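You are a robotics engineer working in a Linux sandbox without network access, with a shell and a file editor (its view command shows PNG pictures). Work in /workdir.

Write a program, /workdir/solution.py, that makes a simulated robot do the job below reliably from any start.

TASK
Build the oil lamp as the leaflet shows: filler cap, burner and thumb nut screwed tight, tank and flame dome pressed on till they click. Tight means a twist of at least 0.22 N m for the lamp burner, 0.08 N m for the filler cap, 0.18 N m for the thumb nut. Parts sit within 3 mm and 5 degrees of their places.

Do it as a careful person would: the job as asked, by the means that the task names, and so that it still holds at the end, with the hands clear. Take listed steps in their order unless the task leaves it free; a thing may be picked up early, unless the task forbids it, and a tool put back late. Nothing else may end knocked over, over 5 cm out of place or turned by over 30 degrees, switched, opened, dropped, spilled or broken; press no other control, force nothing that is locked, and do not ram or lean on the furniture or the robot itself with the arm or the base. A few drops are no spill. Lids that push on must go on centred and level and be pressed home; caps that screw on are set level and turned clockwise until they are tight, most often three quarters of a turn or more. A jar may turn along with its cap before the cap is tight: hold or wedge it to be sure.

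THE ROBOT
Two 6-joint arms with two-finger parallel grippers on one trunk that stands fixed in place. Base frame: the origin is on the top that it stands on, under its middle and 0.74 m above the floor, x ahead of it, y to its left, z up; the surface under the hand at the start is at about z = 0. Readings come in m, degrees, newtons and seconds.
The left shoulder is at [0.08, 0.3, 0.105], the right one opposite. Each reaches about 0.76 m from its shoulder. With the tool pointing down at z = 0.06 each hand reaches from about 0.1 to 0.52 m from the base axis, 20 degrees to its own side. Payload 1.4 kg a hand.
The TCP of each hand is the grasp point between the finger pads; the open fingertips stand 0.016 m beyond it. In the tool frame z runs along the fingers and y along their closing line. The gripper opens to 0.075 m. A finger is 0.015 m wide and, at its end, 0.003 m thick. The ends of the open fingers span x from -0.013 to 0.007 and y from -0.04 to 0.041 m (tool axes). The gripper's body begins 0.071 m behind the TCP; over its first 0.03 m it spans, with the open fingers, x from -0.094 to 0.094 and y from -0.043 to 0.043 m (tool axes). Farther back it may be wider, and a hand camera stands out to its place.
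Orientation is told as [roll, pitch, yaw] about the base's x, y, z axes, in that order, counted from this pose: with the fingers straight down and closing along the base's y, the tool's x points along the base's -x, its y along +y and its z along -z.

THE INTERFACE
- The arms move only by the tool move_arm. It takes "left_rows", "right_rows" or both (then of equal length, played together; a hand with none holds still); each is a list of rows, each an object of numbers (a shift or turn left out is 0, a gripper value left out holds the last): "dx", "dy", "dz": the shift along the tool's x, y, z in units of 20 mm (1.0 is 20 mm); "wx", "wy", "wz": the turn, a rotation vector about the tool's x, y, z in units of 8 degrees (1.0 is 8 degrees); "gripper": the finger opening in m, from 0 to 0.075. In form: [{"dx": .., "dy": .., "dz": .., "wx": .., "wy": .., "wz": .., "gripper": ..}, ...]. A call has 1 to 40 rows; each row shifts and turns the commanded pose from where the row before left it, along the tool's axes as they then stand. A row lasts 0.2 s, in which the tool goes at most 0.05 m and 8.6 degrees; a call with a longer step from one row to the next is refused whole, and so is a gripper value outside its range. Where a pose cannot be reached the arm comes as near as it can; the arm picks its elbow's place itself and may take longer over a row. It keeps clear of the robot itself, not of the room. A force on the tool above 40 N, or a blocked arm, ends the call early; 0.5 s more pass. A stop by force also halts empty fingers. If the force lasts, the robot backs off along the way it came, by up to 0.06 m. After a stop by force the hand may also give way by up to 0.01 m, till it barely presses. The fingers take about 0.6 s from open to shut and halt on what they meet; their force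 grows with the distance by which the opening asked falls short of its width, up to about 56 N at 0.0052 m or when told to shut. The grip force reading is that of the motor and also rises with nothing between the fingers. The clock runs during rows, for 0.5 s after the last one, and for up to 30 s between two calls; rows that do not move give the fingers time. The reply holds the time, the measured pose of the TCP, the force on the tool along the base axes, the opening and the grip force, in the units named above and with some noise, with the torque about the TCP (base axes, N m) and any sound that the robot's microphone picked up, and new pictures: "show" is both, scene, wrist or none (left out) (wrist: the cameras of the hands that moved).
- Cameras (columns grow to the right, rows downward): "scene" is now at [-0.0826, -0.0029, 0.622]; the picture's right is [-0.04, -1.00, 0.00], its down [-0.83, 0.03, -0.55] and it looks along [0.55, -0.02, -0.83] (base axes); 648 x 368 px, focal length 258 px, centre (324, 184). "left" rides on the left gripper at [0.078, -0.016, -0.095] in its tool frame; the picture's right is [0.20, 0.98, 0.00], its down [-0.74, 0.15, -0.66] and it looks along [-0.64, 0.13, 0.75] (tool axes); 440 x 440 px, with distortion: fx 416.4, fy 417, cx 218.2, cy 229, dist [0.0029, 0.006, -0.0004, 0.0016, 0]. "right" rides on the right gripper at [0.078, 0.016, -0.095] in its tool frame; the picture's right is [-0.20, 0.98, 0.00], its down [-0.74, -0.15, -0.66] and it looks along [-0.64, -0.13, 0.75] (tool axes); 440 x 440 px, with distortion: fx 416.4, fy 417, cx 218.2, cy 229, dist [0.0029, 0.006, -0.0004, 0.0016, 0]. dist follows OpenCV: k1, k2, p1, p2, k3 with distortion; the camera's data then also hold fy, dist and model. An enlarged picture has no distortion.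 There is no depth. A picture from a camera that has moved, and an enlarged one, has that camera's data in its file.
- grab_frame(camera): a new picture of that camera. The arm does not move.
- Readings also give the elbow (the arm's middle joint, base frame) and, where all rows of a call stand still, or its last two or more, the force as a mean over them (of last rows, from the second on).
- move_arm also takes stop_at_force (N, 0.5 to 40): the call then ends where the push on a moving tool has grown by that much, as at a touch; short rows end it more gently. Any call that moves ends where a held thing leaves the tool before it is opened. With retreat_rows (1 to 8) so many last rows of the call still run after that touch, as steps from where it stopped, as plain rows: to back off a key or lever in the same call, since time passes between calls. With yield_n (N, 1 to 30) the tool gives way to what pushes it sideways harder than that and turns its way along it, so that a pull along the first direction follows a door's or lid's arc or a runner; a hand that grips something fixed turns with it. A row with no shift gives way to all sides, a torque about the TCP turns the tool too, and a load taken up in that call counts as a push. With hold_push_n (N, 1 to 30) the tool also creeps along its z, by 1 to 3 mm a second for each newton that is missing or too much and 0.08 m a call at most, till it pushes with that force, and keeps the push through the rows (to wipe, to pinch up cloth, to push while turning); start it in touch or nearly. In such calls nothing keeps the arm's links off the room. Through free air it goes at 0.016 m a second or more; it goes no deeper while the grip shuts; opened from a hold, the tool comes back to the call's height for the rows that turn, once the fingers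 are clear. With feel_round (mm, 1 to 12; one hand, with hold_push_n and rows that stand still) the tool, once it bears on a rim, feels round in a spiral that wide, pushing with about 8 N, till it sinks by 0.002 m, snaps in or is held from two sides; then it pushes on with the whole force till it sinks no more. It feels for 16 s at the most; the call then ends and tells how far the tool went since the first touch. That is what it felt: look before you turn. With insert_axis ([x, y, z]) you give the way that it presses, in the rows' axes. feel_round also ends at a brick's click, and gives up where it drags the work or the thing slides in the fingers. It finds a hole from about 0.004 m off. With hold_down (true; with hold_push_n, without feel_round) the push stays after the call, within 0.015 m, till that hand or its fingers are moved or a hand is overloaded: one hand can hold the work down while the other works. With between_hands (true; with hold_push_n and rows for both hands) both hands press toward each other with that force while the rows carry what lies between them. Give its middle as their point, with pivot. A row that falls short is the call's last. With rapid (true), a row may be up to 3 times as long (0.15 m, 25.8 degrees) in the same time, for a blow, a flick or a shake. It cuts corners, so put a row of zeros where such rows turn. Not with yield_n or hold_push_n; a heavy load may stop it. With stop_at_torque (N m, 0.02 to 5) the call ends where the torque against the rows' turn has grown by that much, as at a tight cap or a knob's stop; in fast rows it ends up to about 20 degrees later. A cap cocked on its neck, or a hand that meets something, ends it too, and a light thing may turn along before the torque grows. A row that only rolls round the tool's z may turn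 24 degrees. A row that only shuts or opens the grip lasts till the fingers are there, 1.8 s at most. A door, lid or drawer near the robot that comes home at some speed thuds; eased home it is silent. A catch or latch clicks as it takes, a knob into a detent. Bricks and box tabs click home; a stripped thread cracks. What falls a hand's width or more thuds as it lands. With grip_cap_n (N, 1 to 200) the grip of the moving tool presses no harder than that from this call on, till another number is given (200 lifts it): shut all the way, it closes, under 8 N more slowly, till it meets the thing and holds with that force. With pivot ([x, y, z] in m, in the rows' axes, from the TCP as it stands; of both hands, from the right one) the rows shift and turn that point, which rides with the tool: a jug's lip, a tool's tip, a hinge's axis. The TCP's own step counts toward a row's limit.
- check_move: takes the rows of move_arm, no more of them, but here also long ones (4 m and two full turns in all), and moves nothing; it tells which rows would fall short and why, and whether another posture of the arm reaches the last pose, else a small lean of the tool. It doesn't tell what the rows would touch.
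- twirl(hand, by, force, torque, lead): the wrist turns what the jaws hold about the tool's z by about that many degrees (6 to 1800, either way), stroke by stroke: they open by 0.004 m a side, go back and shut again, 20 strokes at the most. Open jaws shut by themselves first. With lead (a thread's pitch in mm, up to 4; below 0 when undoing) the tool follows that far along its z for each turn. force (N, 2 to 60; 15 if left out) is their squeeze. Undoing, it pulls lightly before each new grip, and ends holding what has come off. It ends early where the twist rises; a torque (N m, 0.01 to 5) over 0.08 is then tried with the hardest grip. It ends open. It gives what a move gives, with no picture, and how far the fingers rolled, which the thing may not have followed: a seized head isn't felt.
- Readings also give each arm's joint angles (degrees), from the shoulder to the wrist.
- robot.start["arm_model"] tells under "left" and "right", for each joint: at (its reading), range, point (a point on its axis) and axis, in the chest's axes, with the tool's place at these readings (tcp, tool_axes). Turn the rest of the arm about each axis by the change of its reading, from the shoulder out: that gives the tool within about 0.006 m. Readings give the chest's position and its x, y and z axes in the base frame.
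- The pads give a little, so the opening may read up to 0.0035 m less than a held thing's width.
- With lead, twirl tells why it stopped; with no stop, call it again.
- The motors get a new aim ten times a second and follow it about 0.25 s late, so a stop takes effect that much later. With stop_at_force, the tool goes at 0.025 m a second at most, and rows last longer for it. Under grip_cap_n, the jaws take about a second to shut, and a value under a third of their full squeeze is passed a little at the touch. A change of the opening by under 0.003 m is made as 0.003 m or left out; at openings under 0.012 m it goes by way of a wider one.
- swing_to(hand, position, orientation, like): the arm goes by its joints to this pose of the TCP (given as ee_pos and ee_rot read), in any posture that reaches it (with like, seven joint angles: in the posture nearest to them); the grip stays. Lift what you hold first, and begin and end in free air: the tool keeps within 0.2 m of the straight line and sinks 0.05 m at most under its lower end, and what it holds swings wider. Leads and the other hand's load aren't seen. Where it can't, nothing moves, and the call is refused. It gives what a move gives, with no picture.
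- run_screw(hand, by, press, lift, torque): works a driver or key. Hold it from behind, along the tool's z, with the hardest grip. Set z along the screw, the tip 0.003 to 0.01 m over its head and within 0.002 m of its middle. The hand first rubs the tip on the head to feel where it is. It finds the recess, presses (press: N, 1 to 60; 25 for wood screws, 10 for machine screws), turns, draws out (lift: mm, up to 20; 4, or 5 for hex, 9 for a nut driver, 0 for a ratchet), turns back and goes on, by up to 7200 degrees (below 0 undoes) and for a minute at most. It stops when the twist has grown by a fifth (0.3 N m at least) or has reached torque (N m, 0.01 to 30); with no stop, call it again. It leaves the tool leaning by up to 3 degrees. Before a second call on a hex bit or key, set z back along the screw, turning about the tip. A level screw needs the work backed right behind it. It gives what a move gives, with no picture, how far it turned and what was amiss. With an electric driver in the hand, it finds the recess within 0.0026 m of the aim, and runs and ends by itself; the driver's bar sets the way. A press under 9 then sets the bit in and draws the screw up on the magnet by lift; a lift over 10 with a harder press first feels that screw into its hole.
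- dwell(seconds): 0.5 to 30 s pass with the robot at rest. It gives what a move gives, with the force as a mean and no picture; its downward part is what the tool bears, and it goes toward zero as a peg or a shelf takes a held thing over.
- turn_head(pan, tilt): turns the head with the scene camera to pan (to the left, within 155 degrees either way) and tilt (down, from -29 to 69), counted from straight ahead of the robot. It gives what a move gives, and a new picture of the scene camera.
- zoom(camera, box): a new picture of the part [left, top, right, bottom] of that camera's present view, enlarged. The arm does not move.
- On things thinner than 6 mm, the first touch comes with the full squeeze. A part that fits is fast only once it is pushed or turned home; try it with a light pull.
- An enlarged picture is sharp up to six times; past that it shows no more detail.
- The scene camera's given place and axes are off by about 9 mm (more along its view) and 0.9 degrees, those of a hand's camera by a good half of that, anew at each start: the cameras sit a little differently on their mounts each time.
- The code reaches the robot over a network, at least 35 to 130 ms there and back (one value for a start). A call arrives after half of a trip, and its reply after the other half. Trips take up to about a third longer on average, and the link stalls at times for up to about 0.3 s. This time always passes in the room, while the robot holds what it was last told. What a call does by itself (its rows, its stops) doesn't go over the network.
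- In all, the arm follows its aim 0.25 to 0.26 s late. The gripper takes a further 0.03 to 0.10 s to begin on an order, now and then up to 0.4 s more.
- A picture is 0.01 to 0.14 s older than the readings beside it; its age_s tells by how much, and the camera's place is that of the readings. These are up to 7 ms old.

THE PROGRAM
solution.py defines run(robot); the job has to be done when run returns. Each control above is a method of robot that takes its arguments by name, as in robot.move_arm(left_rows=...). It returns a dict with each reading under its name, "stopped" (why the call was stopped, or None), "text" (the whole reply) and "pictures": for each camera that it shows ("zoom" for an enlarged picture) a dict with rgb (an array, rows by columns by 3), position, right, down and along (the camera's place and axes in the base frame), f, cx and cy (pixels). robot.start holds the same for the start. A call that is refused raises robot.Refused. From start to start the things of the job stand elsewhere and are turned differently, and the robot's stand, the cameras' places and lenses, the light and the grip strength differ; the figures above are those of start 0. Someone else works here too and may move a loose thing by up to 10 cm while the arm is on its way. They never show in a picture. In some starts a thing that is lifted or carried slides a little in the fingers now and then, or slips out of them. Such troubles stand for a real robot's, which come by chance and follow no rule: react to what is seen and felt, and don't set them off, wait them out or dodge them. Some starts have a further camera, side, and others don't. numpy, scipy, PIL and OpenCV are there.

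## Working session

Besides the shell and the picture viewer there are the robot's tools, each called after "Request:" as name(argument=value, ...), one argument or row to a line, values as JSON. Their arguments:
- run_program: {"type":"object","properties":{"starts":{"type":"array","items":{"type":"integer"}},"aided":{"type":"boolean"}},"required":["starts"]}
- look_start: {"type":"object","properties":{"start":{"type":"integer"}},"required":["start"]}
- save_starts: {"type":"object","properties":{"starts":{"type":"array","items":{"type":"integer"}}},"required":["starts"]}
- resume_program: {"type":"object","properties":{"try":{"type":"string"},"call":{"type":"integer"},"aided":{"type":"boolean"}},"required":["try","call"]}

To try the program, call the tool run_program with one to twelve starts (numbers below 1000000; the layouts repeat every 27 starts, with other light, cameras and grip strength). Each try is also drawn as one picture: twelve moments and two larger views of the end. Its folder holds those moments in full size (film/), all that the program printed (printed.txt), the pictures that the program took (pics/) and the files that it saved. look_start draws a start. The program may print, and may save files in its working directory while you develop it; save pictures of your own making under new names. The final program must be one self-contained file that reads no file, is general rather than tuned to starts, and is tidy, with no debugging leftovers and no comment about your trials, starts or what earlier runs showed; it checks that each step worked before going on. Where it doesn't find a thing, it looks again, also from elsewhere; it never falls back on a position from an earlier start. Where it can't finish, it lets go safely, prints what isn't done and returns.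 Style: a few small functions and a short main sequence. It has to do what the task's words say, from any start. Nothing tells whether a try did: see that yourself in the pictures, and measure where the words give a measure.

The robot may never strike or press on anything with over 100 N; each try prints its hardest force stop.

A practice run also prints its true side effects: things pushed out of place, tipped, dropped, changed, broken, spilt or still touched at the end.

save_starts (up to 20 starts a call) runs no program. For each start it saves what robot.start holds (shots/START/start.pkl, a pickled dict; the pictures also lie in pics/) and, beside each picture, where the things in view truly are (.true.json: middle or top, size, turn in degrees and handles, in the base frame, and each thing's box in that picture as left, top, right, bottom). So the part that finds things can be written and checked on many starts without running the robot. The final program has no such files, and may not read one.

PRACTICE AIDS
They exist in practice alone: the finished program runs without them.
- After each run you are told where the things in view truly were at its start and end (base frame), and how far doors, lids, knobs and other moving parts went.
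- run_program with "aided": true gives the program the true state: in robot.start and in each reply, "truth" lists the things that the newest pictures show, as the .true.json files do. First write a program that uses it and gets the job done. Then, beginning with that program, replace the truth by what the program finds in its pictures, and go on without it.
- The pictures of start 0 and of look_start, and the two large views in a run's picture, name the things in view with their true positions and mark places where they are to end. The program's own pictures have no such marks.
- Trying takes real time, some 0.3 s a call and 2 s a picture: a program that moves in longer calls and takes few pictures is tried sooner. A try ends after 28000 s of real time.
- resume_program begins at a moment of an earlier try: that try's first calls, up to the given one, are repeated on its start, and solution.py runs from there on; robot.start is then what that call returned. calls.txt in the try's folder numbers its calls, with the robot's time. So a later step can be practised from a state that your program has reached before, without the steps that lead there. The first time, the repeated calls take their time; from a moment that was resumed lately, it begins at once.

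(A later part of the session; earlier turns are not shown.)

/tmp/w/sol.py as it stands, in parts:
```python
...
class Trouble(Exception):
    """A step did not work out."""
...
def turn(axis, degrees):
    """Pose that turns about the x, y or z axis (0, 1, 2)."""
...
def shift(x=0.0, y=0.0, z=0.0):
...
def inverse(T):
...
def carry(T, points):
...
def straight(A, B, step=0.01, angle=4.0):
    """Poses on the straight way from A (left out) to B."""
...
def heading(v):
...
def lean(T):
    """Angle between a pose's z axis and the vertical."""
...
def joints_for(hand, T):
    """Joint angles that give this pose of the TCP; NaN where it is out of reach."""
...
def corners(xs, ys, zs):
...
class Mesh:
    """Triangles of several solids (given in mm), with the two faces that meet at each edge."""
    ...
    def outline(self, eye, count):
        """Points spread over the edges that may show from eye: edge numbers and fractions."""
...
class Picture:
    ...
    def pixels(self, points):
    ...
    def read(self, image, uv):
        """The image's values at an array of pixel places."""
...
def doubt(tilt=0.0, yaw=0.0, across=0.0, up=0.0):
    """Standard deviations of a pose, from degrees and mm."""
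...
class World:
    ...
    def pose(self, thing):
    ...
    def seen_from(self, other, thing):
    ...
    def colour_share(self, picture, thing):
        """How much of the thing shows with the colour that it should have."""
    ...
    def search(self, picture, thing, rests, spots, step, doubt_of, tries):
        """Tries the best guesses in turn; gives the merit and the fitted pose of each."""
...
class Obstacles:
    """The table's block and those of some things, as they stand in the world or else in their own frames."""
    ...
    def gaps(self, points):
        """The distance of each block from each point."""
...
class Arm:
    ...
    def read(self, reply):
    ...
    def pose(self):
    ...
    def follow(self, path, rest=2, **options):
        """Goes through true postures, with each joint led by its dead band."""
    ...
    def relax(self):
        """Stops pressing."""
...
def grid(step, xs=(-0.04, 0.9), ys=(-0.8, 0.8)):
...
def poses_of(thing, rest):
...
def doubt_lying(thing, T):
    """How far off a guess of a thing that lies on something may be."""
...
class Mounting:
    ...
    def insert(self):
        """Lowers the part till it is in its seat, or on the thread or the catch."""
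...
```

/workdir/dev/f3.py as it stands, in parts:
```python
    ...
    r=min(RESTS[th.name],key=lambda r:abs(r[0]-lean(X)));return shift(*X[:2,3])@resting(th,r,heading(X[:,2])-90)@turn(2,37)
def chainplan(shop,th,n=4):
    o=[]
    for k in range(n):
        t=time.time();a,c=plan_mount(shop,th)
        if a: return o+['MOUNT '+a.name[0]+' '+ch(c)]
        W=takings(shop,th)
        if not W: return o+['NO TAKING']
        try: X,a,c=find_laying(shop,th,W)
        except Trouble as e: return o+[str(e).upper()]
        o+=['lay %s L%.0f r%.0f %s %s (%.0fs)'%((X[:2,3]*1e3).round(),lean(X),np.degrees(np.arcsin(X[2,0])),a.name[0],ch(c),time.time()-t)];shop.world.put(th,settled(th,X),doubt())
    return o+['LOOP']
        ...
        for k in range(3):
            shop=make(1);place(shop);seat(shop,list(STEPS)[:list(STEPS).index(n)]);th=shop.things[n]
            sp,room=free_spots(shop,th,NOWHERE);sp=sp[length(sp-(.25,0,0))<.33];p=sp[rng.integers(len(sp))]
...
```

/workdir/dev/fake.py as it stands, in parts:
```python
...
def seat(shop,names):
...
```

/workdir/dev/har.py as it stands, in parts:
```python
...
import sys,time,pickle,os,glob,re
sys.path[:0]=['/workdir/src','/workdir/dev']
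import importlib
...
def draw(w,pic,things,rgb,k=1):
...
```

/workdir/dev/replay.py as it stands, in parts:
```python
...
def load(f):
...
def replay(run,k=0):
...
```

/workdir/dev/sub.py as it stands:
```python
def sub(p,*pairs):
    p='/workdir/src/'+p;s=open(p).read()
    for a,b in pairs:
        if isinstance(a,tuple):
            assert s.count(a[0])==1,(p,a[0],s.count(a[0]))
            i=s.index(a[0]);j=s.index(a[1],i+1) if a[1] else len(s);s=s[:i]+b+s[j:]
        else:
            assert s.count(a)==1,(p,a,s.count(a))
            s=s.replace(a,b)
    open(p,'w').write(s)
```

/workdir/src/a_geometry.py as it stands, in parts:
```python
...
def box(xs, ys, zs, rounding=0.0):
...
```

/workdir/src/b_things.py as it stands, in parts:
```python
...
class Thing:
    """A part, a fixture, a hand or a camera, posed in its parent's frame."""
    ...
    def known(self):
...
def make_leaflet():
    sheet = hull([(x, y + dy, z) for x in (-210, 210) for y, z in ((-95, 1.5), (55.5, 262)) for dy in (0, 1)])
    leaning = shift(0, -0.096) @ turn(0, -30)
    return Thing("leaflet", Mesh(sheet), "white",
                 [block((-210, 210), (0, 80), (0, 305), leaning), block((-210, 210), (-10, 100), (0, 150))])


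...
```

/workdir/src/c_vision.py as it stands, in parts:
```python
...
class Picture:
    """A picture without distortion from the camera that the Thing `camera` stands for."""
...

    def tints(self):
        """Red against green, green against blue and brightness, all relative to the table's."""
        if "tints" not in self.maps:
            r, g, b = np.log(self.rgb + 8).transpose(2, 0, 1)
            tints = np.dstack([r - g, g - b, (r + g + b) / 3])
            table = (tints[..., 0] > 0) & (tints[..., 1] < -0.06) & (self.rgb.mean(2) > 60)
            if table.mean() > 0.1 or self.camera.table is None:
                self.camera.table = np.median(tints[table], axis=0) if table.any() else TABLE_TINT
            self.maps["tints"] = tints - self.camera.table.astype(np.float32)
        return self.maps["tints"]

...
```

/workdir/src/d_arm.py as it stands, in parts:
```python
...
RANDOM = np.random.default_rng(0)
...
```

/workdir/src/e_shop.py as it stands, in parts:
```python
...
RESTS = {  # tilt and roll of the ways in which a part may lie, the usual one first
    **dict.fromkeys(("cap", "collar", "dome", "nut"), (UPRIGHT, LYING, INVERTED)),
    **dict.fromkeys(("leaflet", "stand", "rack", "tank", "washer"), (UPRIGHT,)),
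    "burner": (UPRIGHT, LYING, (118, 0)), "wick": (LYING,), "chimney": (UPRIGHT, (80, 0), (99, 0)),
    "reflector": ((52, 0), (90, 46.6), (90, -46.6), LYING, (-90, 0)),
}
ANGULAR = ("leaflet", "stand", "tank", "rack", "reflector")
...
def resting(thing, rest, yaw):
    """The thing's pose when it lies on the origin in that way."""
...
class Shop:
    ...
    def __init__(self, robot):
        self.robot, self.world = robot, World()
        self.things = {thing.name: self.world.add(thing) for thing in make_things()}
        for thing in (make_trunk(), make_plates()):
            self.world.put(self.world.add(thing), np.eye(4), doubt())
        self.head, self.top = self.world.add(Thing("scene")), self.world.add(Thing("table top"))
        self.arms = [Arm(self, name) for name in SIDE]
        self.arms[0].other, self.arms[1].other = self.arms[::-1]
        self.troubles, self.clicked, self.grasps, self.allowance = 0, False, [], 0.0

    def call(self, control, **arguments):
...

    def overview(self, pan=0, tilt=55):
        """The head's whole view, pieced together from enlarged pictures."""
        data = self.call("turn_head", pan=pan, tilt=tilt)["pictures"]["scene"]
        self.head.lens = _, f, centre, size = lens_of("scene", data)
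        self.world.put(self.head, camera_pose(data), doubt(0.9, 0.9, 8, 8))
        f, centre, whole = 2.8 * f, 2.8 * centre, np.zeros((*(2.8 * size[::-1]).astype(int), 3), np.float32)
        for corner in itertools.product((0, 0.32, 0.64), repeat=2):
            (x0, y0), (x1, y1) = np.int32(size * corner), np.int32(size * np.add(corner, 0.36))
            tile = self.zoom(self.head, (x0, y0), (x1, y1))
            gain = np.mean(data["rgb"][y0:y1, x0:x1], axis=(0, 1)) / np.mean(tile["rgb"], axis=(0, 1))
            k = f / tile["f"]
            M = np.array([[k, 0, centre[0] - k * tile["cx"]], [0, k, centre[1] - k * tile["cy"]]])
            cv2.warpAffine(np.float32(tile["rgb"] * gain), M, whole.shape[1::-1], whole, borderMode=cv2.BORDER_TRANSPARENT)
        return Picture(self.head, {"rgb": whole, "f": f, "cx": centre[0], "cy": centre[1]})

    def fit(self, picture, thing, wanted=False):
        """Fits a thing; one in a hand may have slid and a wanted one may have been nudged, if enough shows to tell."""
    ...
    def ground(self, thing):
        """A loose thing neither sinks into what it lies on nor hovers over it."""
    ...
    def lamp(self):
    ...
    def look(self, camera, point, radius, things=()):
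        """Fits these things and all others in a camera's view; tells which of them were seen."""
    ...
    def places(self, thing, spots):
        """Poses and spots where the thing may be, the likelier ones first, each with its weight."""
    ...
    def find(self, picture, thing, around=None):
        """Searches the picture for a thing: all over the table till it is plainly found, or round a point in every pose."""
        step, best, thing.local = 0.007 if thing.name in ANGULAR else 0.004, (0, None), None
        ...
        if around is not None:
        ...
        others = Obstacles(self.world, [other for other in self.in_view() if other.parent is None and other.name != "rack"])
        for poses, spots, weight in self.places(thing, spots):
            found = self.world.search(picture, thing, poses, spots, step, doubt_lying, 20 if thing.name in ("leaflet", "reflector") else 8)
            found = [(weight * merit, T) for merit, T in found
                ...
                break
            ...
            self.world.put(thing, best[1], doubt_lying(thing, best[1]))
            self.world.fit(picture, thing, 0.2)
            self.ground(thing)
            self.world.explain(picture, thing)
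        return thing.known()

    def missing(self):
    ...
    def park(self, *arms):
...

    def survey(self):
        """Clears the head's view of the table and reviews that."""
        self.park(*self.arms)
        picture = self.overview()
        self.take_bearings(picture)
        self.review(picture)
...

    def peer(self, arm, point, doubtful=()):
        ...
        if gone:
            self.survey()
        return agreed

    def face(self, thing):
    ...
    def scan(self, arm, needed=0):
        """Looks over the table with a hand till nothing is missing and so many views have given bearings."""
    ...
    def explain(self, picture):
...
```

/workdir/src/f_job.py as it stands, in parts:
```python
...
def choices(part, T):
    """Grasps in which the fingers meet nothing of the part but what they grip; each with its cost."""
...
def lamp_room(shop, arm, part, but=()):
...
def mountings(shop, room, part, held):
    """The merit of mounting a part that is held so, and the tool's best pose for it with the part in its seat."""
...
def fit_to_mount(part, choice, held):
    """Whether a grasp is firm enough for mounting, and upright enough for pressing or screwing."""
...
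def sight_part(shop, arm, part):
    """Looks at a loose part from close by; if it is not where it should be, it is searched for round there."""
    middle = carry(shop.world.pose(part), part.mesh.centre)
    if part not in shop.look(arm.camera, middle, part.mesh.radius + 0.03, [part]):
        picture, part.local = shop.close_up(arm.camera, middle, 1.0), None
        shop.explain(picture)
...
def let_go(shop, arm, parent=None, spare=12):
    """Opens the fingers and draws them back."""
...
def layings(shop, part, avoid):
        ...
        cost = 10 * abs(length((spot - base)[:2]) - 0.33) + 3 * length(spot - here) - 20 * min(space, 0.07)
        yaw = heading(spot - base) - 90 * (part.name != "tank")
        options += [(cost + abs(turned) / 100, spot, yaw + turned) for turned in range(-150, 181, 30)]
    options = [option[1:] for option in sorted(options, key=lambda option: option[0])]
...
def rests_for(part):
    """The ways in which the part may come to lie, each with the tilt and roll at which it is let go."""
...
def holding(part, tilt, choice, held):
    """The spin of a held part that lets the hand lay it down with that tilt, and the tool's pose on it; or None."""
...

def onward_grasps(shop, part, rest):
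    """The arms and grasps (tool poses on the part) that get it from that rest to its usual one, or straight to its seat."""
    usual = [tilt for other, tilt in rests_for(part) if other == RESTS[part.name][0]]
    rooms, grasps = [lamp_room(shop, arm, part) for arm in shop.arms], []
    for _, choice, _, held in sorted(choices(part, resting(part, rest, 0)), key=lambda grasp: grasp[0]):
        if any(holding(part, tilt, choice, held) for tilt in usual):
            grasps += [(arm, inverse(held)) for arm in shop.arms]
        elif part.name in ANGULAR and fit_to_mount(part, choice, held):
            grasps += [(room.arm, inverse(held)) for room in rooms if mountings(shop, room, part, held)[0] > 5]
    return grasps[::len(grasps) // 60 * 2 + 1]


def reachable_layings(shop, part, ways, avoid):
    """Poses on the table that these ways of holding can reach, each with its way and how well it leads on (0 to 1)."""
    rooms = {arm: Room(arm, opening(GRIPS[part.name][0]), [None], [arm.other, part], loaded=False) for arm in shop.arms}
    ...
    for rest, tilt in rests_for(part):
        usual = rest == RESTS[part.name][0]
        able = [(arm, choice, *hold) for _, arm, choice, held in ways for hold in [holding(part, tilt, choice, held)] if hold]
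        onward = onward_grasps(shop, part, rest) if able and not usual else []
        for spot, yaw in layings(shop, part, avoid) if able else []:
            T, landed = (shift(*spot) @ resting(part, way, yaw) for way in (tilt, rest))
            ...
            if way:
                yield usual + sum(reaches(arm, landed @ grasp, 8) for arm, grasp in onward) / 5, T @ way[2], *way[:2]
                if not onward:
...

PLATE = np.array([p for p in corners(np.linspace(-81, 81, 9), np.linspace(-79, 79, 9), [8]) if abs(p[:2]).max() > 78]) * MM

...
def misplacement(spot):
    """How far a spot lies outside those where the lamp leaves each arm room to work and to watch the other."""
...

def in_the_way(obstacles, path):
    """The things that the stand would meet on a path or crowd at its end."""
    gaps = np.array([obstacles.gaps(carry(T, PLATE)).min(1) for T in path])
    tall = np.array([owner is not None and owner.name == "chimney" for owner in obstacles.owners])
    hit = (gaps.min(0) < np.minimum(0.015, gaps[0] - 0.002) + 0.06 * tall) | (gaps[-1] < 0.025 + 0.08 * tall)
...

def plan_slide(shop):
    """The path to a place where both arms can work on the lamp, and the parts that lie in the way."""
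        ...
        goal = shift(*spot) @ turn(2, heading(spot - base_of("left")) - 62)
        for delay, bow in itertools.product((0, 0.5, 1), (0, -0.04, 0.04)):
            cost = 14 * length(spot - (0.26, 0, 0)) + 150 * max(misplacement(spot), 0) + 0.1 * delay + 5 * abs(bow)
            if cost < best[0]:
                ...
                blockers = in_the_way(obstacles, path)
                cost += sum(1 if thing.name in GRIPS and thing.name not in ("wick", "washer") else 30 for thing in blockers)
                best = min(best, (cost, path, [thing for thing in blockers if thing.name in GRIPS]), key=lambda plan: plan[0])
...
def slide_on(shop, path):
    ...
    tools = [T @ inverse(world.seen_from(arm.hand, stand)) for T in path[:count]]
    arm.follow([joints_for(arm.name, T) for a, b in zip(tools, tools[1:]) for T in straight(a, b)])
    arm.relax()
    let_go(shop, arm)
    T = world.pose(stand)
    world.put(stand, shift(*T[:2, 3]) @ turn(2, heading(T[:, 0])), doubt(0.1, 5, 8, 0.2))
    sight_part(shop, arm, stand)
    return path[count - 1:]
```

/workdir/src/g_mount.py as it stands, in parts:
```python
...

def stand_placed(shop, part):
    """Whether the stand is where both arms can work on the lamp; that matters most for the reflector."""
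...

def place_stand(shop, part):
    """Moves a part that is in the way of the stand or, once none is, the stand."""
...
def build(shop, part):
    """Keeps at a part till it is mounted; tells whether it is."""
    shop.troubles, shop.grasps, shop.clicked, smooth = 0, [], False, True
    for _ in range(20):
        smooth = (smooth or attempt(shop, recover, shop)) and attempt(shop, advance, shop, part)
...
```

View /tmp/w/o.png

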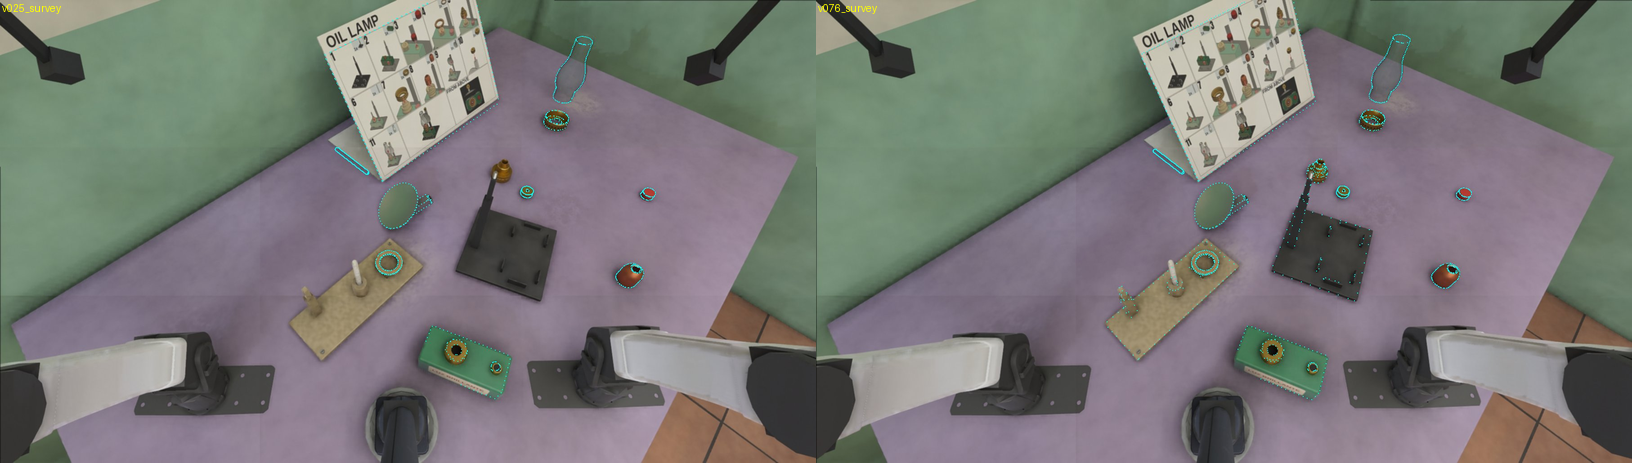

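```bash
cd /workdir; grep -v '  ask' runs/030_start23/trace.txt | awk '/> slide_on/{n++} n>=1 && n<=3' | grep -v 'survey\|find\|bearings' | sed -n 1,200p | grep -A9 'grip_cap_n.: 200.*g6[0-9]' | grep -v '^--' | cut -c1-200 | head -40
```

```text
#114 t214  R n1 {'grip_cap_n': 200} p [ 357.2 -126.8   30.3] F [0.6 0.1 4.2] M [-0.34, 0.13, 0.1] g67.3/56 
#115 t220  R n35  p [178.4 -64.3  30.4] F [-0.9 -1.4 -0.8] M [0.0, -0.05, 0.01] g0.0/44 stopped in row 28: the held thing left the tool
#116 t221  R n1  p [178.8 -64.2  30.4] F [-0.1 -0.8  0. ] M [-0.01, -0.01, -0.04] g0.0/43 
> let_go right (real 222s)
#117 t222  R n1 {'grip_cap_n': 200} p [178.9 -64.2  30.4] F [ 0.1 -0.1 -0.2] M [0.01, -0.04, -0.03] g75.0/0 
#118 t224  R n6  p [178.2 -63.3  64.7] F [ 0.3  0.1 -1.1] M [0.02, -0.02, 0.01] g75.0/0 
  #119 look R: fingers 0.56/0.0, rack 0.53/2.4 MISS stand
!! tank: the stand is not where it was
> recover (real 226s)
#121 t226  L n1  p [336.  304.5 508.7] F [-0.9 -0.6 -1.9] M [0.02, -0.02, -0.03] g74.9/0 
#152 t273  R n1 {'grip_cap_n': 200} p [251.2 -79.4  31. ] F [-0.7 -1.4  1.7] M [-0.43, 0.22, 0.09] g67.3/56 
#153 t276  R n25  p [240.4 -76.2  32.9] F [ 2.6 -6.  -0.1] M [1.06, 0.36, -0.35] g69.3/56 | stopped in row 13: the force on the tool passed its limit at 40 N (the readings are from after the stop)
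#154 t277  R n1  p [241.4 -76.3  32.9] F [ 4.1 -4.3  1.9] M [1.23, 0.26, -0.57] g68.8/56 
> let_go right (real 277s)
#155 t278  R n1 {'grip_cap_n': 200} p [237.4 -75.9  32.7] F [ 1.5 -0.8  0.9] M [0.03, -0.04, 0.0] g75.0/0 
#156 t280  R n6  p [224.5 -74.2  64.4] F [ 0.2 -0.1 -1.1] M [0.04, -0.04, 0.0] g75.0/0 
  #157 look R: fingers 0.60/0.0, washer 0.53/4.3 MISS stand
!! tank: the stand is not where it was
> recover (real 284s)
#159 t284  L n1  p [336.4 304.8 513. ] F [0.1 0.  0.2] M [0.0, -0.01, 0.02] g74.9/0 
#190 t330  R n1 {'grip_cap_n': 200} p [332.5 -72.8  30.1] F [-0.5 -0.2  2.2] M [-0.46, 0.2, -0.02] g67.3/56 
#191 t336  R n27  p [211.2  28.9  31.3] F [  1.1 -10.2  -1.6] M [0.42, 0.31, -0.4] g67.4/56 
#192 t338  R n3  p [211.   26.9  31.2] F [ 3.8 -5.5  0.9] M [0.55, 0.56, -0.22] g67.4/56 
> let_go right (real 336s)
#193 t338  R n1 {'grip_cap_n': 200} p [209.   28.1  30.4] F [ 0.  -3.2 -0.3] M [-0.03, -0.01, 0.0] g75.0/0 
#194 t340  R n6  p [206.3  29.3  63.5] F [ 0.4  0.1 -0.8] M [0.0, -0.03, 0.05] g75.0/0 
  #195 look R: fingers 0.71/0.0, stand 0.54/4.2, rack 0.84/1.9 
#197 t350  R n40  p [ 249.4 -507.2  198.5] F [ 1.1 -0.9  1. ] M [-0.02, 0.0, -0.01] g75.0/0 
#198 t351  R n5  p [ 231.2 -513.2  196.2] F [ 0.6 -0.4  0.1] M [-0.01, -0.02, -0.04] g75.0/0 
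#199 t354  R n8  p [ 187.7 -519.2  103. ] F [0.5 0.3 0.6] M [0.03, 0.01, -0.03] g75.0/0 
```

```bash
cd /workdir; ls runs/030_start23/v1[0-9][0-9]*.jpg | tr '\n' ' '
```

```text
runs/030_start23/v103.jpg runs/030_start23/v107.jpg runs/030_start23/v109.jpg runs/030_start23/v119.jpg runs/030_start23/v138_survey.jpg runs/030_start23/v141.jpg runs/030_start23/v141_review.jpg runs/030_start23/v145.jpg runs/030_start23/v147.jpg runs/030_start23/v157.jpg runs/030_start23/v176_survey.jpg runs/030_start23/v179.jpg runs/030_start23/v179_review.jpg runs/030_start23/v184.jpg runs/030_start23/v186.jpg runs/030_start23/v195.jpg 
```

```bash
cd /tmp/w; cat > t56.py <<'E'
import sys;sys.path.insert(0,'/workdir/dev')
from f3 import *
import matplotlib;matplotlib.use('Agg');import matplotlib.pyplot as plt
fig,ax=plt.subplots(1,2,figsize=(12,6))
for k,f in enumerate(('cp_ready.pkl','trouble157.pkl')):
    shop=pickle.load(open('/workdir/runs/030_start23/'+f,'rb'))[0];w=shop.world
    if k: w=shop.world=pickle.loads(pickle.load(open('/workdir/runs/030_start23/review141.pkl','rb'))[0]);shop.things={n:w.things[n] for n in shop.things};w.put(w.things['stand'],shift(.303,-.111)@turn(2,float(sys.argv[1])),doubt()) if len(sys.argv)>1 else 0
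    else: w.put(shop.things['tank'],shift(.277,-.549),doubt())
    path,bl=plan_slide(shop);ob=Obstacles(w,[shop.things['rack']]);print(heading(path[0][:,0]),[b.name for b in bl],[round(1e3*ob.gaps(carry(X,PLATE))[1:].min()) for X in path])
    for X in path[::2]: P=carry(X,np.array([(-81,-79,0),(81,-79,0),(81,79,0),(-81,79,0),(-81,-79,0)])*MM);ax[k].plot(-P[:,1],P[:,0],lw=.5)
    P=carry(w.pose(shop.things['rack']),np.array([(-124,-43,0),(114,-43,0),(114,43,0),(-124,43,0),(-124,-43,0)])*MM);ax[k].plot(-P[:,1],P[:,0],'k');ax[k].axis('equal')
plt.savefig('o.png',dpi=60)
E
OMP_NUM_THREADS=1 python3 t56.py 2>&1 | tail -4; cd /workdir; python3 dev/tile.py -c 3 -s 0.5 -o /tmp/w/o2.png runs/030_start23/v119.jpg runs/030_start23/v141_review.jpg runs/030_start23/v157.jpg
```

```text
  File "/tmp/w/t56.py", line 3, in <module>
    import matplotlib;matplotlib.use('Agg');import matplotlib.pyplot as plt
    ^^^^^^^^^^^^^^^^^
ModuleNotFoundError: No module named 'matplotlib'
```

View /tmp/w/o2.png

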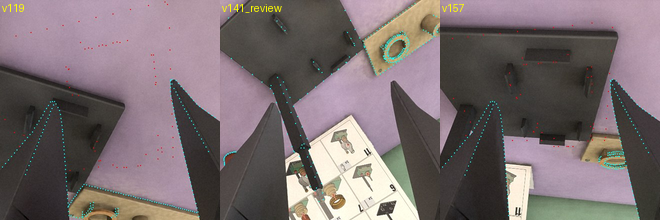

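```bash
cd /tmp/w; cat > t56.py <<'E'
import sys;sys.path.insert(0,'/workdir/dev')
from f3 import *
shop=pickle.load(open('/workdir/runs/030_start23/cp_ready.pkl','rb'))[0];w=shop.world
w.put(shop.things['tank'],shift(.277,-.549),doubt())
for k in range(2):
    if k: w2=pickle.loads(pickle.load(open('/workdir/runs/030_start23/review141.pkl','rb'))[0]);X=pickle.load(open('/workdir/runs/030_start23/trouble157.pkl','rb'))[0];w.put(shop.things['stand'],shift(.302,-.111)@turn(2,heading(X.world.pose(X.things['stand'])[:,0])),doubt())
    t=time.time();path,bl=plan_slide(shop);ob=Obstacles(w,[shop.things['rack']]);print('%.1fs'%(time.time()-t),round(heading(path[0][:,0])),path[-1][:2,3]*1e3,[b.name for b in bl],[round(1e3*ob.gaps(carry(X,PLATE))[1:].min()) for X in path])
    print([(X[:2,3]*1e3).round().astype(int).tolist()+[round(heading(X[:,0]))] for X in path[::4]])
E
OMP_NUM_THREADS=1 python3 t56.py 2>&1 | tail -4
```

```text
  File "/tmp/w/t56.py", line 6, in <module>
    if k: w2=pickle.loads(pickle.load(open('/workdir/runs/030_start23/review141.pkl','rb'))[0]);X=pickle.load(open('/workdir/runs/030_start23/trouble157.pkl','rb'))[0];w.put(shop.things['stand'],shift(.302,-.111)@turn(2,heading(X.world.pose(X.things['stand'])[:,0])),doubt())
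                                                                                                              ~~~~^^^^^^^^^^^^^^^^^^^^^^^^^^^^^^^^^^^^^^^^^^^^^^^^^
FileNotFoundError: [Errno 2] No such file or directory: '/workdir/runs/030_start23/trouble157.pkl'
```

```bash
cd /tmp/w; ls /workdir/runs/030_start23/trouble*; sed -i 's/trouble157/trouble158/' t56.py; ls /workdir/runs/030_start23/trouble158.pkl || sed -i "s/trouble158.pkl/$(ls /workdir/runs/030_start23/ | grep trouble | tail -1)/" t56.py;  OMP_NUM_THREADS=1 python3 t56.py 2>&1 | tail -4
```

```text
/workdir/runs/030_start23/trouble120.pkl
/workdir/runs/030_start23/trouble158.pkl
/workdir/runs/030_start23/trouble158.pkl
0.3s 150 [230.  -0.] [] [54, 61, 66, 68, 67, 64, 59, 51, 40, 28, 20, 27, 36, 43, 47, 49, 48, 45, 40, 32, 22, 24, 27, 30]
[[386, -185, 150], [341, -167, 165], [304, -144, -179], [274, -114, -164], [251, -78, -149], [236, -36, -134]]
0.3s -176 [230.  -0.] [] [2, 5, 17, 26, 35, 43, 49, 55, 59, 62, 64, 64, 64, 62, 58, 54, 48, 41, 36, 34, 33, 33, 32, 30]
[[302, -111, -176], [270, -104, -167], [247, -92, -157], [231, -75, -148], [223, -52, -139], [224, -24, -129]]
```

```bash
cd /workdir; grep -v '  ask' runs/030_start21/trace.txt | grep -B22 '!! reflector' | grep -v 'bearings' | cut -c1-170 | tail -16; echo; grep -v '  ask' runs/030_start22/trace.txt | grep -B7 '!! cap' | cut -c1-170;  grep  '  ask' runs/030_start22/trace.txt | awk '{print $2,$7,$8}' | uniq -c | head; grep -A1 '!! burner' -B3 runs/030_start22/trace.txt | cut -c1-150; grep 'survey' runs/030_start22/trace.txt | grep -o 'burner [^;]*'
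```

```text
  #630 look R: tank 0.76/0.9, burner 0.62/0.1, dome 0.67/0.1, cap 0.72/0.1, washer 0.71/0.0, collar 0.60/0.0 
  < finish rel [0.  0.1 0. ] lean 0.2 yaw -0 
== built dome True t1068 real 1231 cpu 187
#632 t1074  R n16  p [ 391.2 -203.9  362. ] F [-0.1  0.4 -0.8] M [-0.01, 0.02, 0.04] g75.0/0 
#633 t1077  R n11  p [ 340.  -300.6  512. ] F [0.2 0.5 0.2] M [-0.01, 0.02, -0.01] g75.0/0 
#635 t1079  L n8  p [195.3 129.5 190.5] F [ 0.2 -0.5  1.3] M [0.05, -0.02, 0.0] g47.8/0 
> slide_on (real 1245s)
#638 t1090  L n19  p [341.7 300.3 509.4] F [-0.3 -0.1 -1.7] M [-0.03, 0.02, -0.02] g47.8/0 
#640 t1091  L n1 {'grip_cap_n': 200} p [341.6 300.7 509.3] F [-0.1  0.3  0.1] M [0.01, 0.02, 0.01] g74.8/0 
> take stand left w66 f3 t-10 a0 (real 1251s)
#644 t1093  L n1 {'grip_cap_n': 200} p [341.6 300.7 509.3] F [ 0.2 -0.1  1.1] M [-0.04, 0.03, -0.02] g74.8/0 
#646 t1098  L n22  p [280.3 159.  112.4] F [0.  0.5 0.4] M [0.06, -0.04, 0.03] g74.8/0 
#647 t1100  L n8  p [250.9 152.9  87.7] F [0.2 0.1 1.1] M [-0.01, -0.03, -0.03] g74.8/0 
  #648 look L: fingers 0.86/0.1, rack 0.85/0.7, wick 0.84/1.9, collar 0.41/0.2, dome 0.60/0.2 MISS stand
  find stand False 5.6s
!! reflector: the stand is not where it was

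#249 t388  R n3 {'stop_at_force': 20} p [244.   -3.7  87.3] F [-1.2 -2.7 -0.7] M [0.04, -0.07, 0.02] g37.1/0 
#250 t389  R n3 {'stop_at_force': 20} p [243.9  -3.8  85.3] F [-0.6 -1.7  0.1] M [0.04, -0.01, 0.0] g37.1/0 
#251 t390  R n3 {'stop_at_force': 20} p [243.9  -3.9  85.3] F [-0.1 -0.5  0. ] M [0.05, -0.01, 0.02] g37.1/0 
#252 t391  R n3 {'stop_at_force': 20} p [244.   -4.5  85.1] F [ 0.8  1.7 -0.1] M [-0.03, 0.01, -0.01] g37.1/0 
#253 t393  R n3 {'stop_at_force': 20} p [244.7  -3.9  85.5] F [-0.4  0.1 -0.5] M [-0.06, 0.01, -0.01] g37.1/0 
#254 t394  R n1 {'grip_cap_n': 30} p [244.6  -2.6  86.2] F [0.6 2.  1.1] M [-0.1, 0.18, -0.03] g23.8/26 
  < regrip () None level 4.40 off 0.5 4.4 3.8 
!! cap: a pose is out of reach
      1 l 0.008 True
     11 r 0.006 False
      1 r 0.006 True
      4 r 0.006 False
      1 l 0.006 False
      2 r 0.006 False
      1 r 0.006 True
      4 r 0.006 False
      1 l 0.006 False
      3 r 0.006 False
#393 t632  R n7  p [ 368.  -117.7   81.5] F [1.9 1.2 0.3] M [-0.03, 0.02, -0.02] g65.9/0 
  #394 look R: fingers 0.67/0.1, collar 0.57/0.5 MISS burner
  find burner True 2.8s
!! burner: the burner is not where it was
> recover (real 705s)
burner [374,-122,22]
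burner [386,-125,22]
burner [458,-75,22]
```

```bash
cd /workdir; grep '^> take\|^!!\|stroke\|regrip\|built cap' runs/030_start22/trace.txt | awk '/built cap/{exit} {print}' | cut -c1-110 | tail -22; grep 'survey' runs/030_start21/trace.txt | grep -o 'stand [^;]*'; grep '^> take\|^> slide\|^== built' runs/030_start21/trace.txt | cut -c1-50 | tr '\n' ';'; grep -n ' look .*stand' runs/030_start21/trace.txt | grep -o 'stand [0-9.]*/[0-9.]*' | awk -F/ '$2>2' | tr '\n' ' '; grep -n ' look .*tank' runs/030_start21/trace.txt | awk '{for(i=1;i<=NF;i++) if($i=="tank"){split($(i+1),a,"/"); if(a[2]+0>3) print $2,$(i+1)}}' | tr '\n' ' '
```

```text
> take tank left w58 f0 t0 a0 (real 167s)
> take stand left w66 f2 t0 a0 (real 218s)
> take tank left w58 f0 t5 a0 (real 246s)
> take cap right w25 f22 t-20 a0 (real 344s)
  < stroke (6.0, 0.19) (False, 59) level 4.39 off 0.6 4.6 4.3 
  < regrip () None level 4.40 off 0.5 4.4 3.8 
!! cap: a pose is out of reach
> take cap right w25 f11 t15 a0 (real 471s)
  < stroke (6.0, 0.19) (False, 108) level 3.94 off 0.3 4.4 0.1 
  < regrip () None level 3.81 off 0.0 3.8 0.5 
  < stroke (6.0, 0.19) (False, 156) level 3.16 off 0.0 3.8 0.5 
  < regrip () None level 2.84 off 0.0 2.8 0.7 
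  < stroke (6.0, 0.19) (False, 156) level 2.19 off 0.0 2.8 0.7 
  < regrip () None level 2.03 off 0.0 2.0 0.5 
  < stroke (6.0, 0.19) (False, 156) level 1.38 off 0.0 2.0 0.5 
  < regrip () None level 1.12 off 0.0 1.1 0.6 
  < stroke (4.0, 0.19) (True, 91) level 0.74 off 0.0 1.1 0.6 
  < stroke (2.0, 0.19) (True, 1) level 0.74 off 0.0 1.1 0.6 
stand [253,87,105]
stand [269,91,105]
> slide_on (real 159s);> take stand left w66 f2 t0 a0 (real 160s);> take tank left w58 f0 t0 a0 (real 187s);== built tank True t229 real 268 cpu 75;> take cap left w25 f15 t45 a0 (real 288s);== built cap True t452 real 490 cpu 91;> take washer left w50 f19 t10 a0 (real 503s);== built washer True t517 real 573 cpu 105;> take burner right w44 f23 t20 a0 (real 585s);== built burner True t785 real 900 cpu 130;> take wick left w9 f2 t35 a0 (real 914s);== built wick True t884 real 1020 cpu 148;> take collar left w58 f20 t15 a0 (real 1036s);== built collar True t980 real 1133 cpu 171;> take dome left w36 f22 t20 a0 (real 1147s);== built dome True t1068 real 1231 cpu 187;> slide_on (real 1245s);> take stand left w66 f3 t-10 a0 (real 1251s);> slide_on (real 1297s);> take stand right w66 f1 t30 a0 (real 1304s);> take reflector left w16 f0 t65 a10 (real 1379s);== built reflector True t1284 real 1455 cpu 254;> take nut right w26 f20 t35 a0 (real 1466s);== built nut True t1672 real 1919 cpu 274;> take chimney right w40 f2 t40 a0 (real 1929s);== built chimney True t1750 real 2035 cpu 292;stand 0.36/4.2 stand 0.77/2.1 stand 0.58/7.6 stand 0.50/5.5 stand 0.71/2.8 stand 0.56/2.4 stand 0.44/3.2 #109 0.66/3.1, #333 0.73/3.6, #726 0.87/5.4, #982 0.76/3.3, 
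```

```bash
cd /workdir/src; python3 -c "
import json
for t in json.load(open('/workdir/shots/17/pics/000_scene.true.json'))['things']:
    if 'leaf' in t['name']: print(t)" 2>&1 | cut -c1-300; cat > /tmp/w/p30.py <<'E'
import sys;sys.path.insert(0,'/workdir/dev')
from sub import sub
g=open('/workdir/src/g_mount.py').read()
i,j=g.index('def stand_placed('),g.index('def place_stand(')
moved=g[i:j]
sub('g_mount.py',(moved,''),
("    shop.troubles, shop.grasps, shop.clicked, smooth = 0, [], False, True\n","    shop.wanted, shop.troubles, shop.grasps, shop.clicked, smooth = part, 0, [], False, True\n"))
sub('b_things.py',
('''    return Thing("leaflet", Mesh(sheet), "white",''','''    return Thing("leaflet", Mesh(sheet, box((-210, 210), (-94, 95), (0, 1))), "white",'''))
sub('e_shop.py',
("        self.troubles, self.clicked, self.grasps, self.allowance = 0, False, [], 0.0\n","        self.wanted, self.troubles, self.clicked, self.grasps, self.allowance = None, 0, False, [], 0.0\n"),
("""            self.world.fit(picture, thing, 0.2)
            self.ground(thing)
            self.world.explain(picture, thing)
""","""            if thing.name != "leaflet":  # its shape is too loosely known to correct the camera by
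                self.world.fit(picture, thing, 0.2)
                self.ground(thing)
            self.world.explain(picture, thing)
"""),
('''    def survey(self):
        """Clears the head's view of the table and reviews that."""
        self.park(*self.arms)
        picture = self.overview()
''','''    def survey(self, pan=0, tilt=55):
        """Clears the head's view of the table and reviews that."""
        self.park(*self.arms)
        picture = self.overview(pan, tilt)
'''),
("def overview(self, pan=0, tilt=55):","def overview(self, pan, tilt):"),
("""        self.survey()
        for arm in self.arms:
            self.scan(arm, 3)""","""        for pan, tilt in ((0, 55), (-20, 48), (20, 48)):
            if self.missing():
                self.survey(pan, tilt)
        for arm in self.arms:
            self.scan(arm, 3)"""))
sub('f_job.py',
("def in_the_way(",moved+"def in_the_way("),
("corners(np.linspace(-81, 81, 9), np.linspace(-79, 79, 9), [8])","corners(np.linspace(-81, 81, 21), np.linspace(-79, 79, 21), [8])"),
(("    tall = np.array([owner is not None","def plan_slide("),'''    berth = np.array([BERTHS.get(owner and owner.name, 0) for owner in obstacles.owners])
    hit = (gaps.min(0) < np.minimum(0.015 + berth, gaps[0] - 0.002)) | (gaps[-1] < 0.025 + 1.3 * berth * (berth > 0.02))
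    return list(dict.fromkeys(owner for owner, blocked in zip(obstacles.owners[1:], hit[1:]) if blocked))


'''),
("PLATE = np","BERTHS = {\"chimney\": 0.06, \"rack\": 0.01}\nPLATE = np"),
("150 * max(misplacement(spot), 0)","400 * max(misplacement(spot), 0)"),
("(\"wick\", \"washer\") else 30 for","(\"wick\", \"washer\") else 60 for"),
("for delay, bow in itertools.product((0, 0.5, 1), (0, -0.04, 0.04)):","for delay, bow in itertools.product((0, 0.5, 1), (0, -0.04, 0.04, -0.08, 0.08)):"),
("""    arm.follow([joints_for(arm.name, T) for a, b in zip(tools, tools[1:]) for T in straight(a, b)])
    arm.relax()
    let_go(shop, arm)
""","""    reply = arm.follow([joints_for(arm.name, T) for a, b in zip(tools, tools[1:]) for T in straight(a, b)], stop_at_force=25)
    arm.relax()
    let_go(shop, arm)
"""),
("""    sight_part(shop, arm, stand)
    return path[count - 1:]""","""    sight_part(shop, arm, stand)
    if reply["stopped"]:
        raise Trouble("the stand did not slide all the way")
    return path[count - 1:]"""),
("""    if part not in shop.look(arm.camera, middle, part.mesh.radius + 0.03, [part]):
        picture, part.local""","""    things = [thing for thing in shop.lamp() if thing.name == "tank" and part.name == "stand"] + [part]
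    if not set(things) & set(shop.look(arm.camera, middle, part.mesh.radius + 0.03, things)):
        picture, part.local"""),
("""        yaw = heading(spot - base) - 90 * (part.name != "tank")
""","""        cost += 0.1 * min(len(shop.grasps), 8) * RANDOM.random()
        yaw = heading(spot - base) - (90 if part.name != "tank" else 180 * (base[1] < 0))
"""),
(("def onward_grasps(","def reachable_layings("),'''def onward_grasps(shop, part, rest):
    """The arms and grasps (tool poses on the part) that get it from that rest to its usual one, or straight to its seat."""
    usual = [tilt for other, tilt in rests_for(part) if other == RESTS[part.name][0] != rest]
    due = part is shop.wanted and part.name in ANGULAR and stand_placed(shop, part)
    rooms, grasps = [lamp_room(shop, arm, part) for arm in shop.arms], []
    for _, choice, _, held in sorted(choices(part, resting(part, rest, 0)), key=lambda grasp: grasp[0]) if usual or due else []:
        if any(holding(part, tilt, choice, held) for tilt in usual):
            grasps += [(arm, inverse(held)) for arm in shop.arms]
        elif due and fit_to_mount(part, choice, held):
            grasps += [(room.arm, inverse(held)) for room in rooms if mountings(shop, room, part, held)[0] > 5]
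    return grasps[::len(grasps) // 60 * 2 + 1]


'''),
("""        usual = rest == RESTS[part.name][0]
        able =""","""        able ="""),
("        onward = onward_grasps(shop, part, rest) if able and not usual else []\n","        onward = onward_grasps(shop, part, rest) if able else []\n        settled = rest == RESTS[part.name][0] and not onward\n"),
("yield usual + sum(","yield settled + sum("),
)
E
python3 /tmp/w/p30.py; cd /tmp/w; sed -i 's/shop=make(1);place(shop);seat(shop,list(STEPS)\[:list(STEPS).index(n)\]);th=shop.things\[n\]$/&;shop.wanted=th/' /workdir/dev/f3.py; sed -i 's/def chainplan(shop,th,n=4):/&\n    shop.wanted=th/' /workdir/dev/f3.py; cat > t57.py <<'E'
import sys;sys.path.insert(0,'/workdir/dev')
from replay import *
for run in sys.argv[1:]:
    shop=replay(run);t=time.time();shop.survey();c=lambda n:(carry(shop.world.pose(shop.things[n]),shop.things[n].mesh.centre)*1e3).round().astype(int).tolist()
    L=shop.things['leaflet'];print(run,'missing',[t.name for t in shop.missing()],'leaflet',L.known() and (c('leaflet'),round(heading(shop.world.pose(L)[:,0])),round(lean(shop.world.pose(L)))),'chimney',shop.things['chimney'].known() and c('chimney'),'%.0fs'%(time.time()-t),flush=True)
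E
(OMP_NUM_THREADS=1 python3 t57.py 030_start17 028_start17 030_start20 030_start21 030_start22 028_start14 > a.txt 2>&1 & OMP_NUM_THREADS=1 python3 t57.py 030_start23 030_start24 028_start15 028_start16 028_start18 028_start19 > b.txt 2>&1; wait); cat a.txt b.txt | cut -c1-200
```

```text
{'name': 'leaflet', 'centre': [0.698, -0.044, 0.133], 'size': [0.42, 0.193, 0.265], 'yaw': -46.0, 'tilt': 0, 'foot_top_z': [0.0, 0.265], 'box': [140, 0, 307, 155]}
030_start17 missing [] leaflet ([724, -21, 129], -48, 2) chimney [789, -418, 80] 17s
028_start17 missing [] leaflet ([833, 32, 131], -42, 2) chimney [787, -415, 80] 16s
030_start20 missing [] leaflet ([638, -207, 132], -92, 3) chimney [152, -216, 80] 67s
030_start21 missing [] leaflet ([645, -101, 130], -87, 0) chimney [354, -346, 80] 32s
030_start22 missing [] leaflet ([643, -192, 131], -86, 0) chimney [280, -208, 80] 16s
028_start14 missing [] leaflet ([658, -173, 131], -90, 1) chimney [383, -385, 80] 17s
030_start23 missing [] leaflet ([617, -326, 132], -90, 1) chimney [423, -436, 80] 18s
030_start24 missing [] leaflet ([663, -192, 132], -89, 1) chimney [488, -238, 80] 16s
028_start15 missing [] leaflet ([654, -150, 131], -89, 0) chimney [194, -163, 80] 17s
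028_start16 missing [] leaflet ([642, -186, 130], -88, 0) chimney [357, -204, 80] 18s
028_start18 missing [] leaflet ([682, -220, 132], -84, 2) chimney [453, -462, 80] 18s
028_start19 missing [] leaflet ([611, -156, 132], -89, 1) chimney [415, -363, 80] 20s
```

```bash
cd /tmp/w; cat > t58.py <<'E'
import sys;sys.path.insert(0,'/workdir/dev')
from replay import *
TR={'028_start17':(698,-44,-46),'030_start17':(698,-44,-46),'030_start20':(611,-265,-95),'030_start21':(656,-101,-86),'030_start22':(654,-190,-86),'030_start24':(655,-182,-93)}
ims=[]
for run in sys.argv[1:]:
    shop=replay(run);pic=shop.overview(0,55);w=shop.world;th=shop.things['leaflet']
    R=w.search(pic,th,poses_of(th,UPRIGHT),grid(0.007),0.007,doubt_lying,20)
    print(run,TR[run],[(round(float(m),2),*(X[:2,3]*1e3).round().astype(int).tolist(),round(heading(X[:,0]))) for m,X in R[:5]])
    x,y,a=TR[run];X=shift(x*MM,y*MM)@turn(2,a);w.put(th,X,doubt_lying(th,X));q=w.fit(pic,th,.1);Y=w.pose(th);print('  from truth q %.2f col %.2f'%(q,w.colour_share(pic,th)),Y[:3,3]*1e3,round(heading(Y[:,0])),round(lean(Y),1))
    im=draw(w,pic,[(th,1)],pic.rgb);uv=pic.pixels(carry(w.seen_from(shop.head,th),th.mesh.centre)).astype(int);ims.append(im[:450,max(uv[0]-280,0):][:,:560])
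Image.fromarray(np.hstack(ims[:3])).save('o.png')
E
OMP_NUM_THREADS=1 python3 t58.py 028_start17 030_start20 030_start21
```

```text
028_start17 (698, -44, -46) [(0.4, 830, 33, -42), (0.38, 727, -24, -47), (0.28, 894, 109, 21), (0.24, 778, -98, -47), (0.21, 743, 47, 21)]
  from truth q 0.48 col 0.84 [700.4 -42.2  -1.3] -47 1.6
030_start20 (611, -265, -95) [(0.6, 635, -202, -92), (0.6, 623, -265, -98), (0.57, 783, -211, 88), (0.54, 769, -283, 82), (0.46, 765, -369, 85)]
  from truth q 0.67 col 0.87 [ 611.2 -262.6    0.5] -96 1.6
030_start21 (656, -101, -86) [(0.87, 645, -101, -87), (0.4, 637, 59, -85), (0.36, 782, -186, 94), (0.24, 763, -78, -177), (0.19, 897, -294, -8)]
  from truth q 0.95 col 0.86 [ 655.1 -101.4   -0.4] -87 0.3
```

View /tmp/w/o.png

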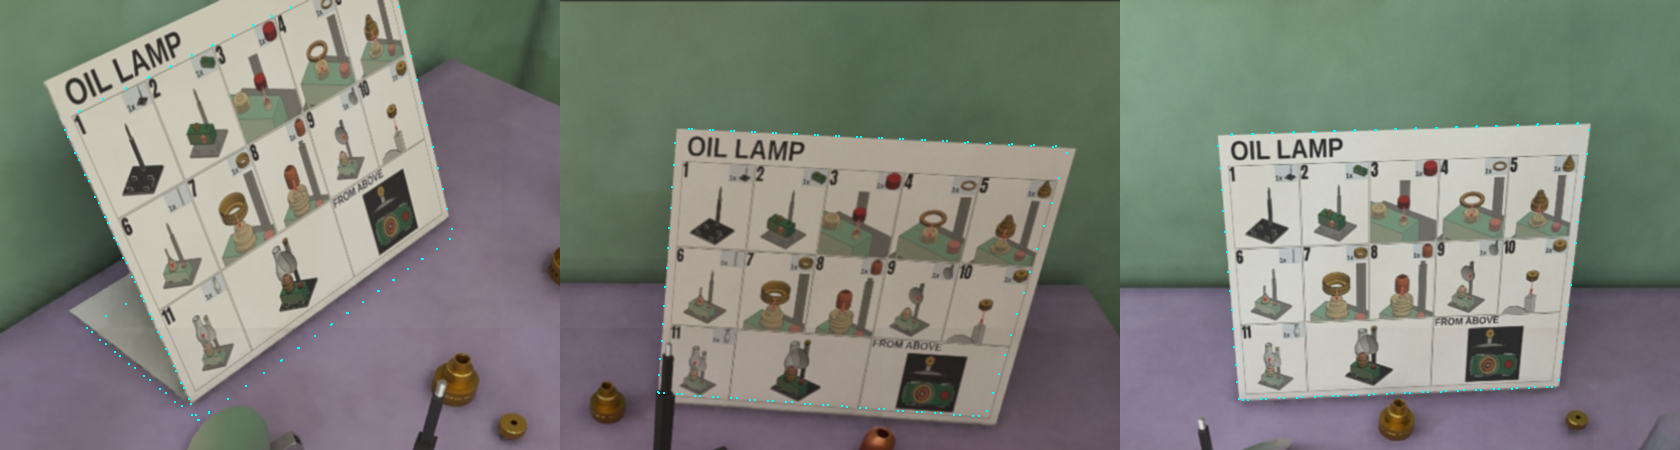

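```bash
cd /workdir/src; python3 - <<'E'
import sys;sys.path.insert(0,'/workdir/dev')
from sub import sub
sub('c_vision.py',("    def tints(self):",'''    def unprinted(self):
        """A copy without thin dark lines, in which a printed sheet shows little but its outline."""
        rgb = cv2.morphologyEx(self.rgb, cv2.MORPH_CLOSE, np.ones((int(self.f / 60),) * 2, np.uint8))
        return Picture(self.camera, {"rgb": rgb, "f": self.f, "cx": self.centre[0], "cy": self.centre[1]})

    def tints(self):'''))
sub('e_shop.py',("""        for poses, spots, weight in self.places(thing, spots):
            found = self.world.search(picture, thing,""","""        searched = picture.unprinted() if thing.name == "leaflet" else picture
        for poses, spots, weight in self.places(thing, spots):
            found = self.world.search(searched, thing,"""))
E
cd /tmp/w; sed -i 's/pic=shop.overview(0,55);/pic=shop.overview(0,55).unprinted();/' t58.py; OMP_NUM_THREADS=1 python3 t58.py 028_start17 030_start20 030_start17 030_start21 030_start22 030_start24 | cut -c1-150
```

```text
028_start17 (698, -44, -46) [(0.8, 671, 28, -43), (0.79, 705, -23, -45), (0.42, 758, 26, -35), (0.2, 802, 67, 21), (0.11, 309, 79, -44)]
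  from truth q 0.33 col 0.90 [705.5 -42.3  -2.3] -48 1.7
030_start20 (611, -265, -95) [(0.56, 611, -258, -101), (0.48, 770, -276, 85), (0.46, 770, -212, 87), (0.41, 759, -364, 81), (0.28, 746, -467, 83)]
  from truth q 0.58 col 0.91 [ 612.3 -263.1    0.2] -96 1.8
030_start17 (698, -44, -46) [(0.81, 671, 28, -43), (0.79, 705, -23, -45), (0.37, 759, 19, -37), (0.22, 805, 69, 21), (0.1, 310, 80, -44)]
  from truth q 0.33 col 0.91 [706.  -42.3  -2.4] -48 1.8
030_start21 (656, -101, -86) [(0.89, 645, -101, -87), (0.5, 783, -136, -93), (0.48, 635, 2, -86), (0.46, 678, -99, -78), (0.44, 757, -92, 97)]
  from truth q 0.94 col 0.91 [ 655.6 -101.5   -0.6] -87 0.5
030_start22 (654, -190, -86) [(0.85, 640, -192, -86), (0.58, 635, -102, -85), (0.47, 759, -191, 92), (0.36, 652, -198, 91), (0.29, 648, -346, -86)]
  from truth q 0.90 col 0.90 [ 648.9 -189.8    0.5] -86 0.3
030_start24 (655, -182, -93) [(0.87, 661, -183, -93), (0.77, 653, -239, -95), (0.5, 667, -106, -93), (0.45, 792, -184, 91), (0.34, 655, -39, -93)]
  from truth q 0.93 col 0.89 [ 653.5 -181.9    0.6] -93 0.2
```

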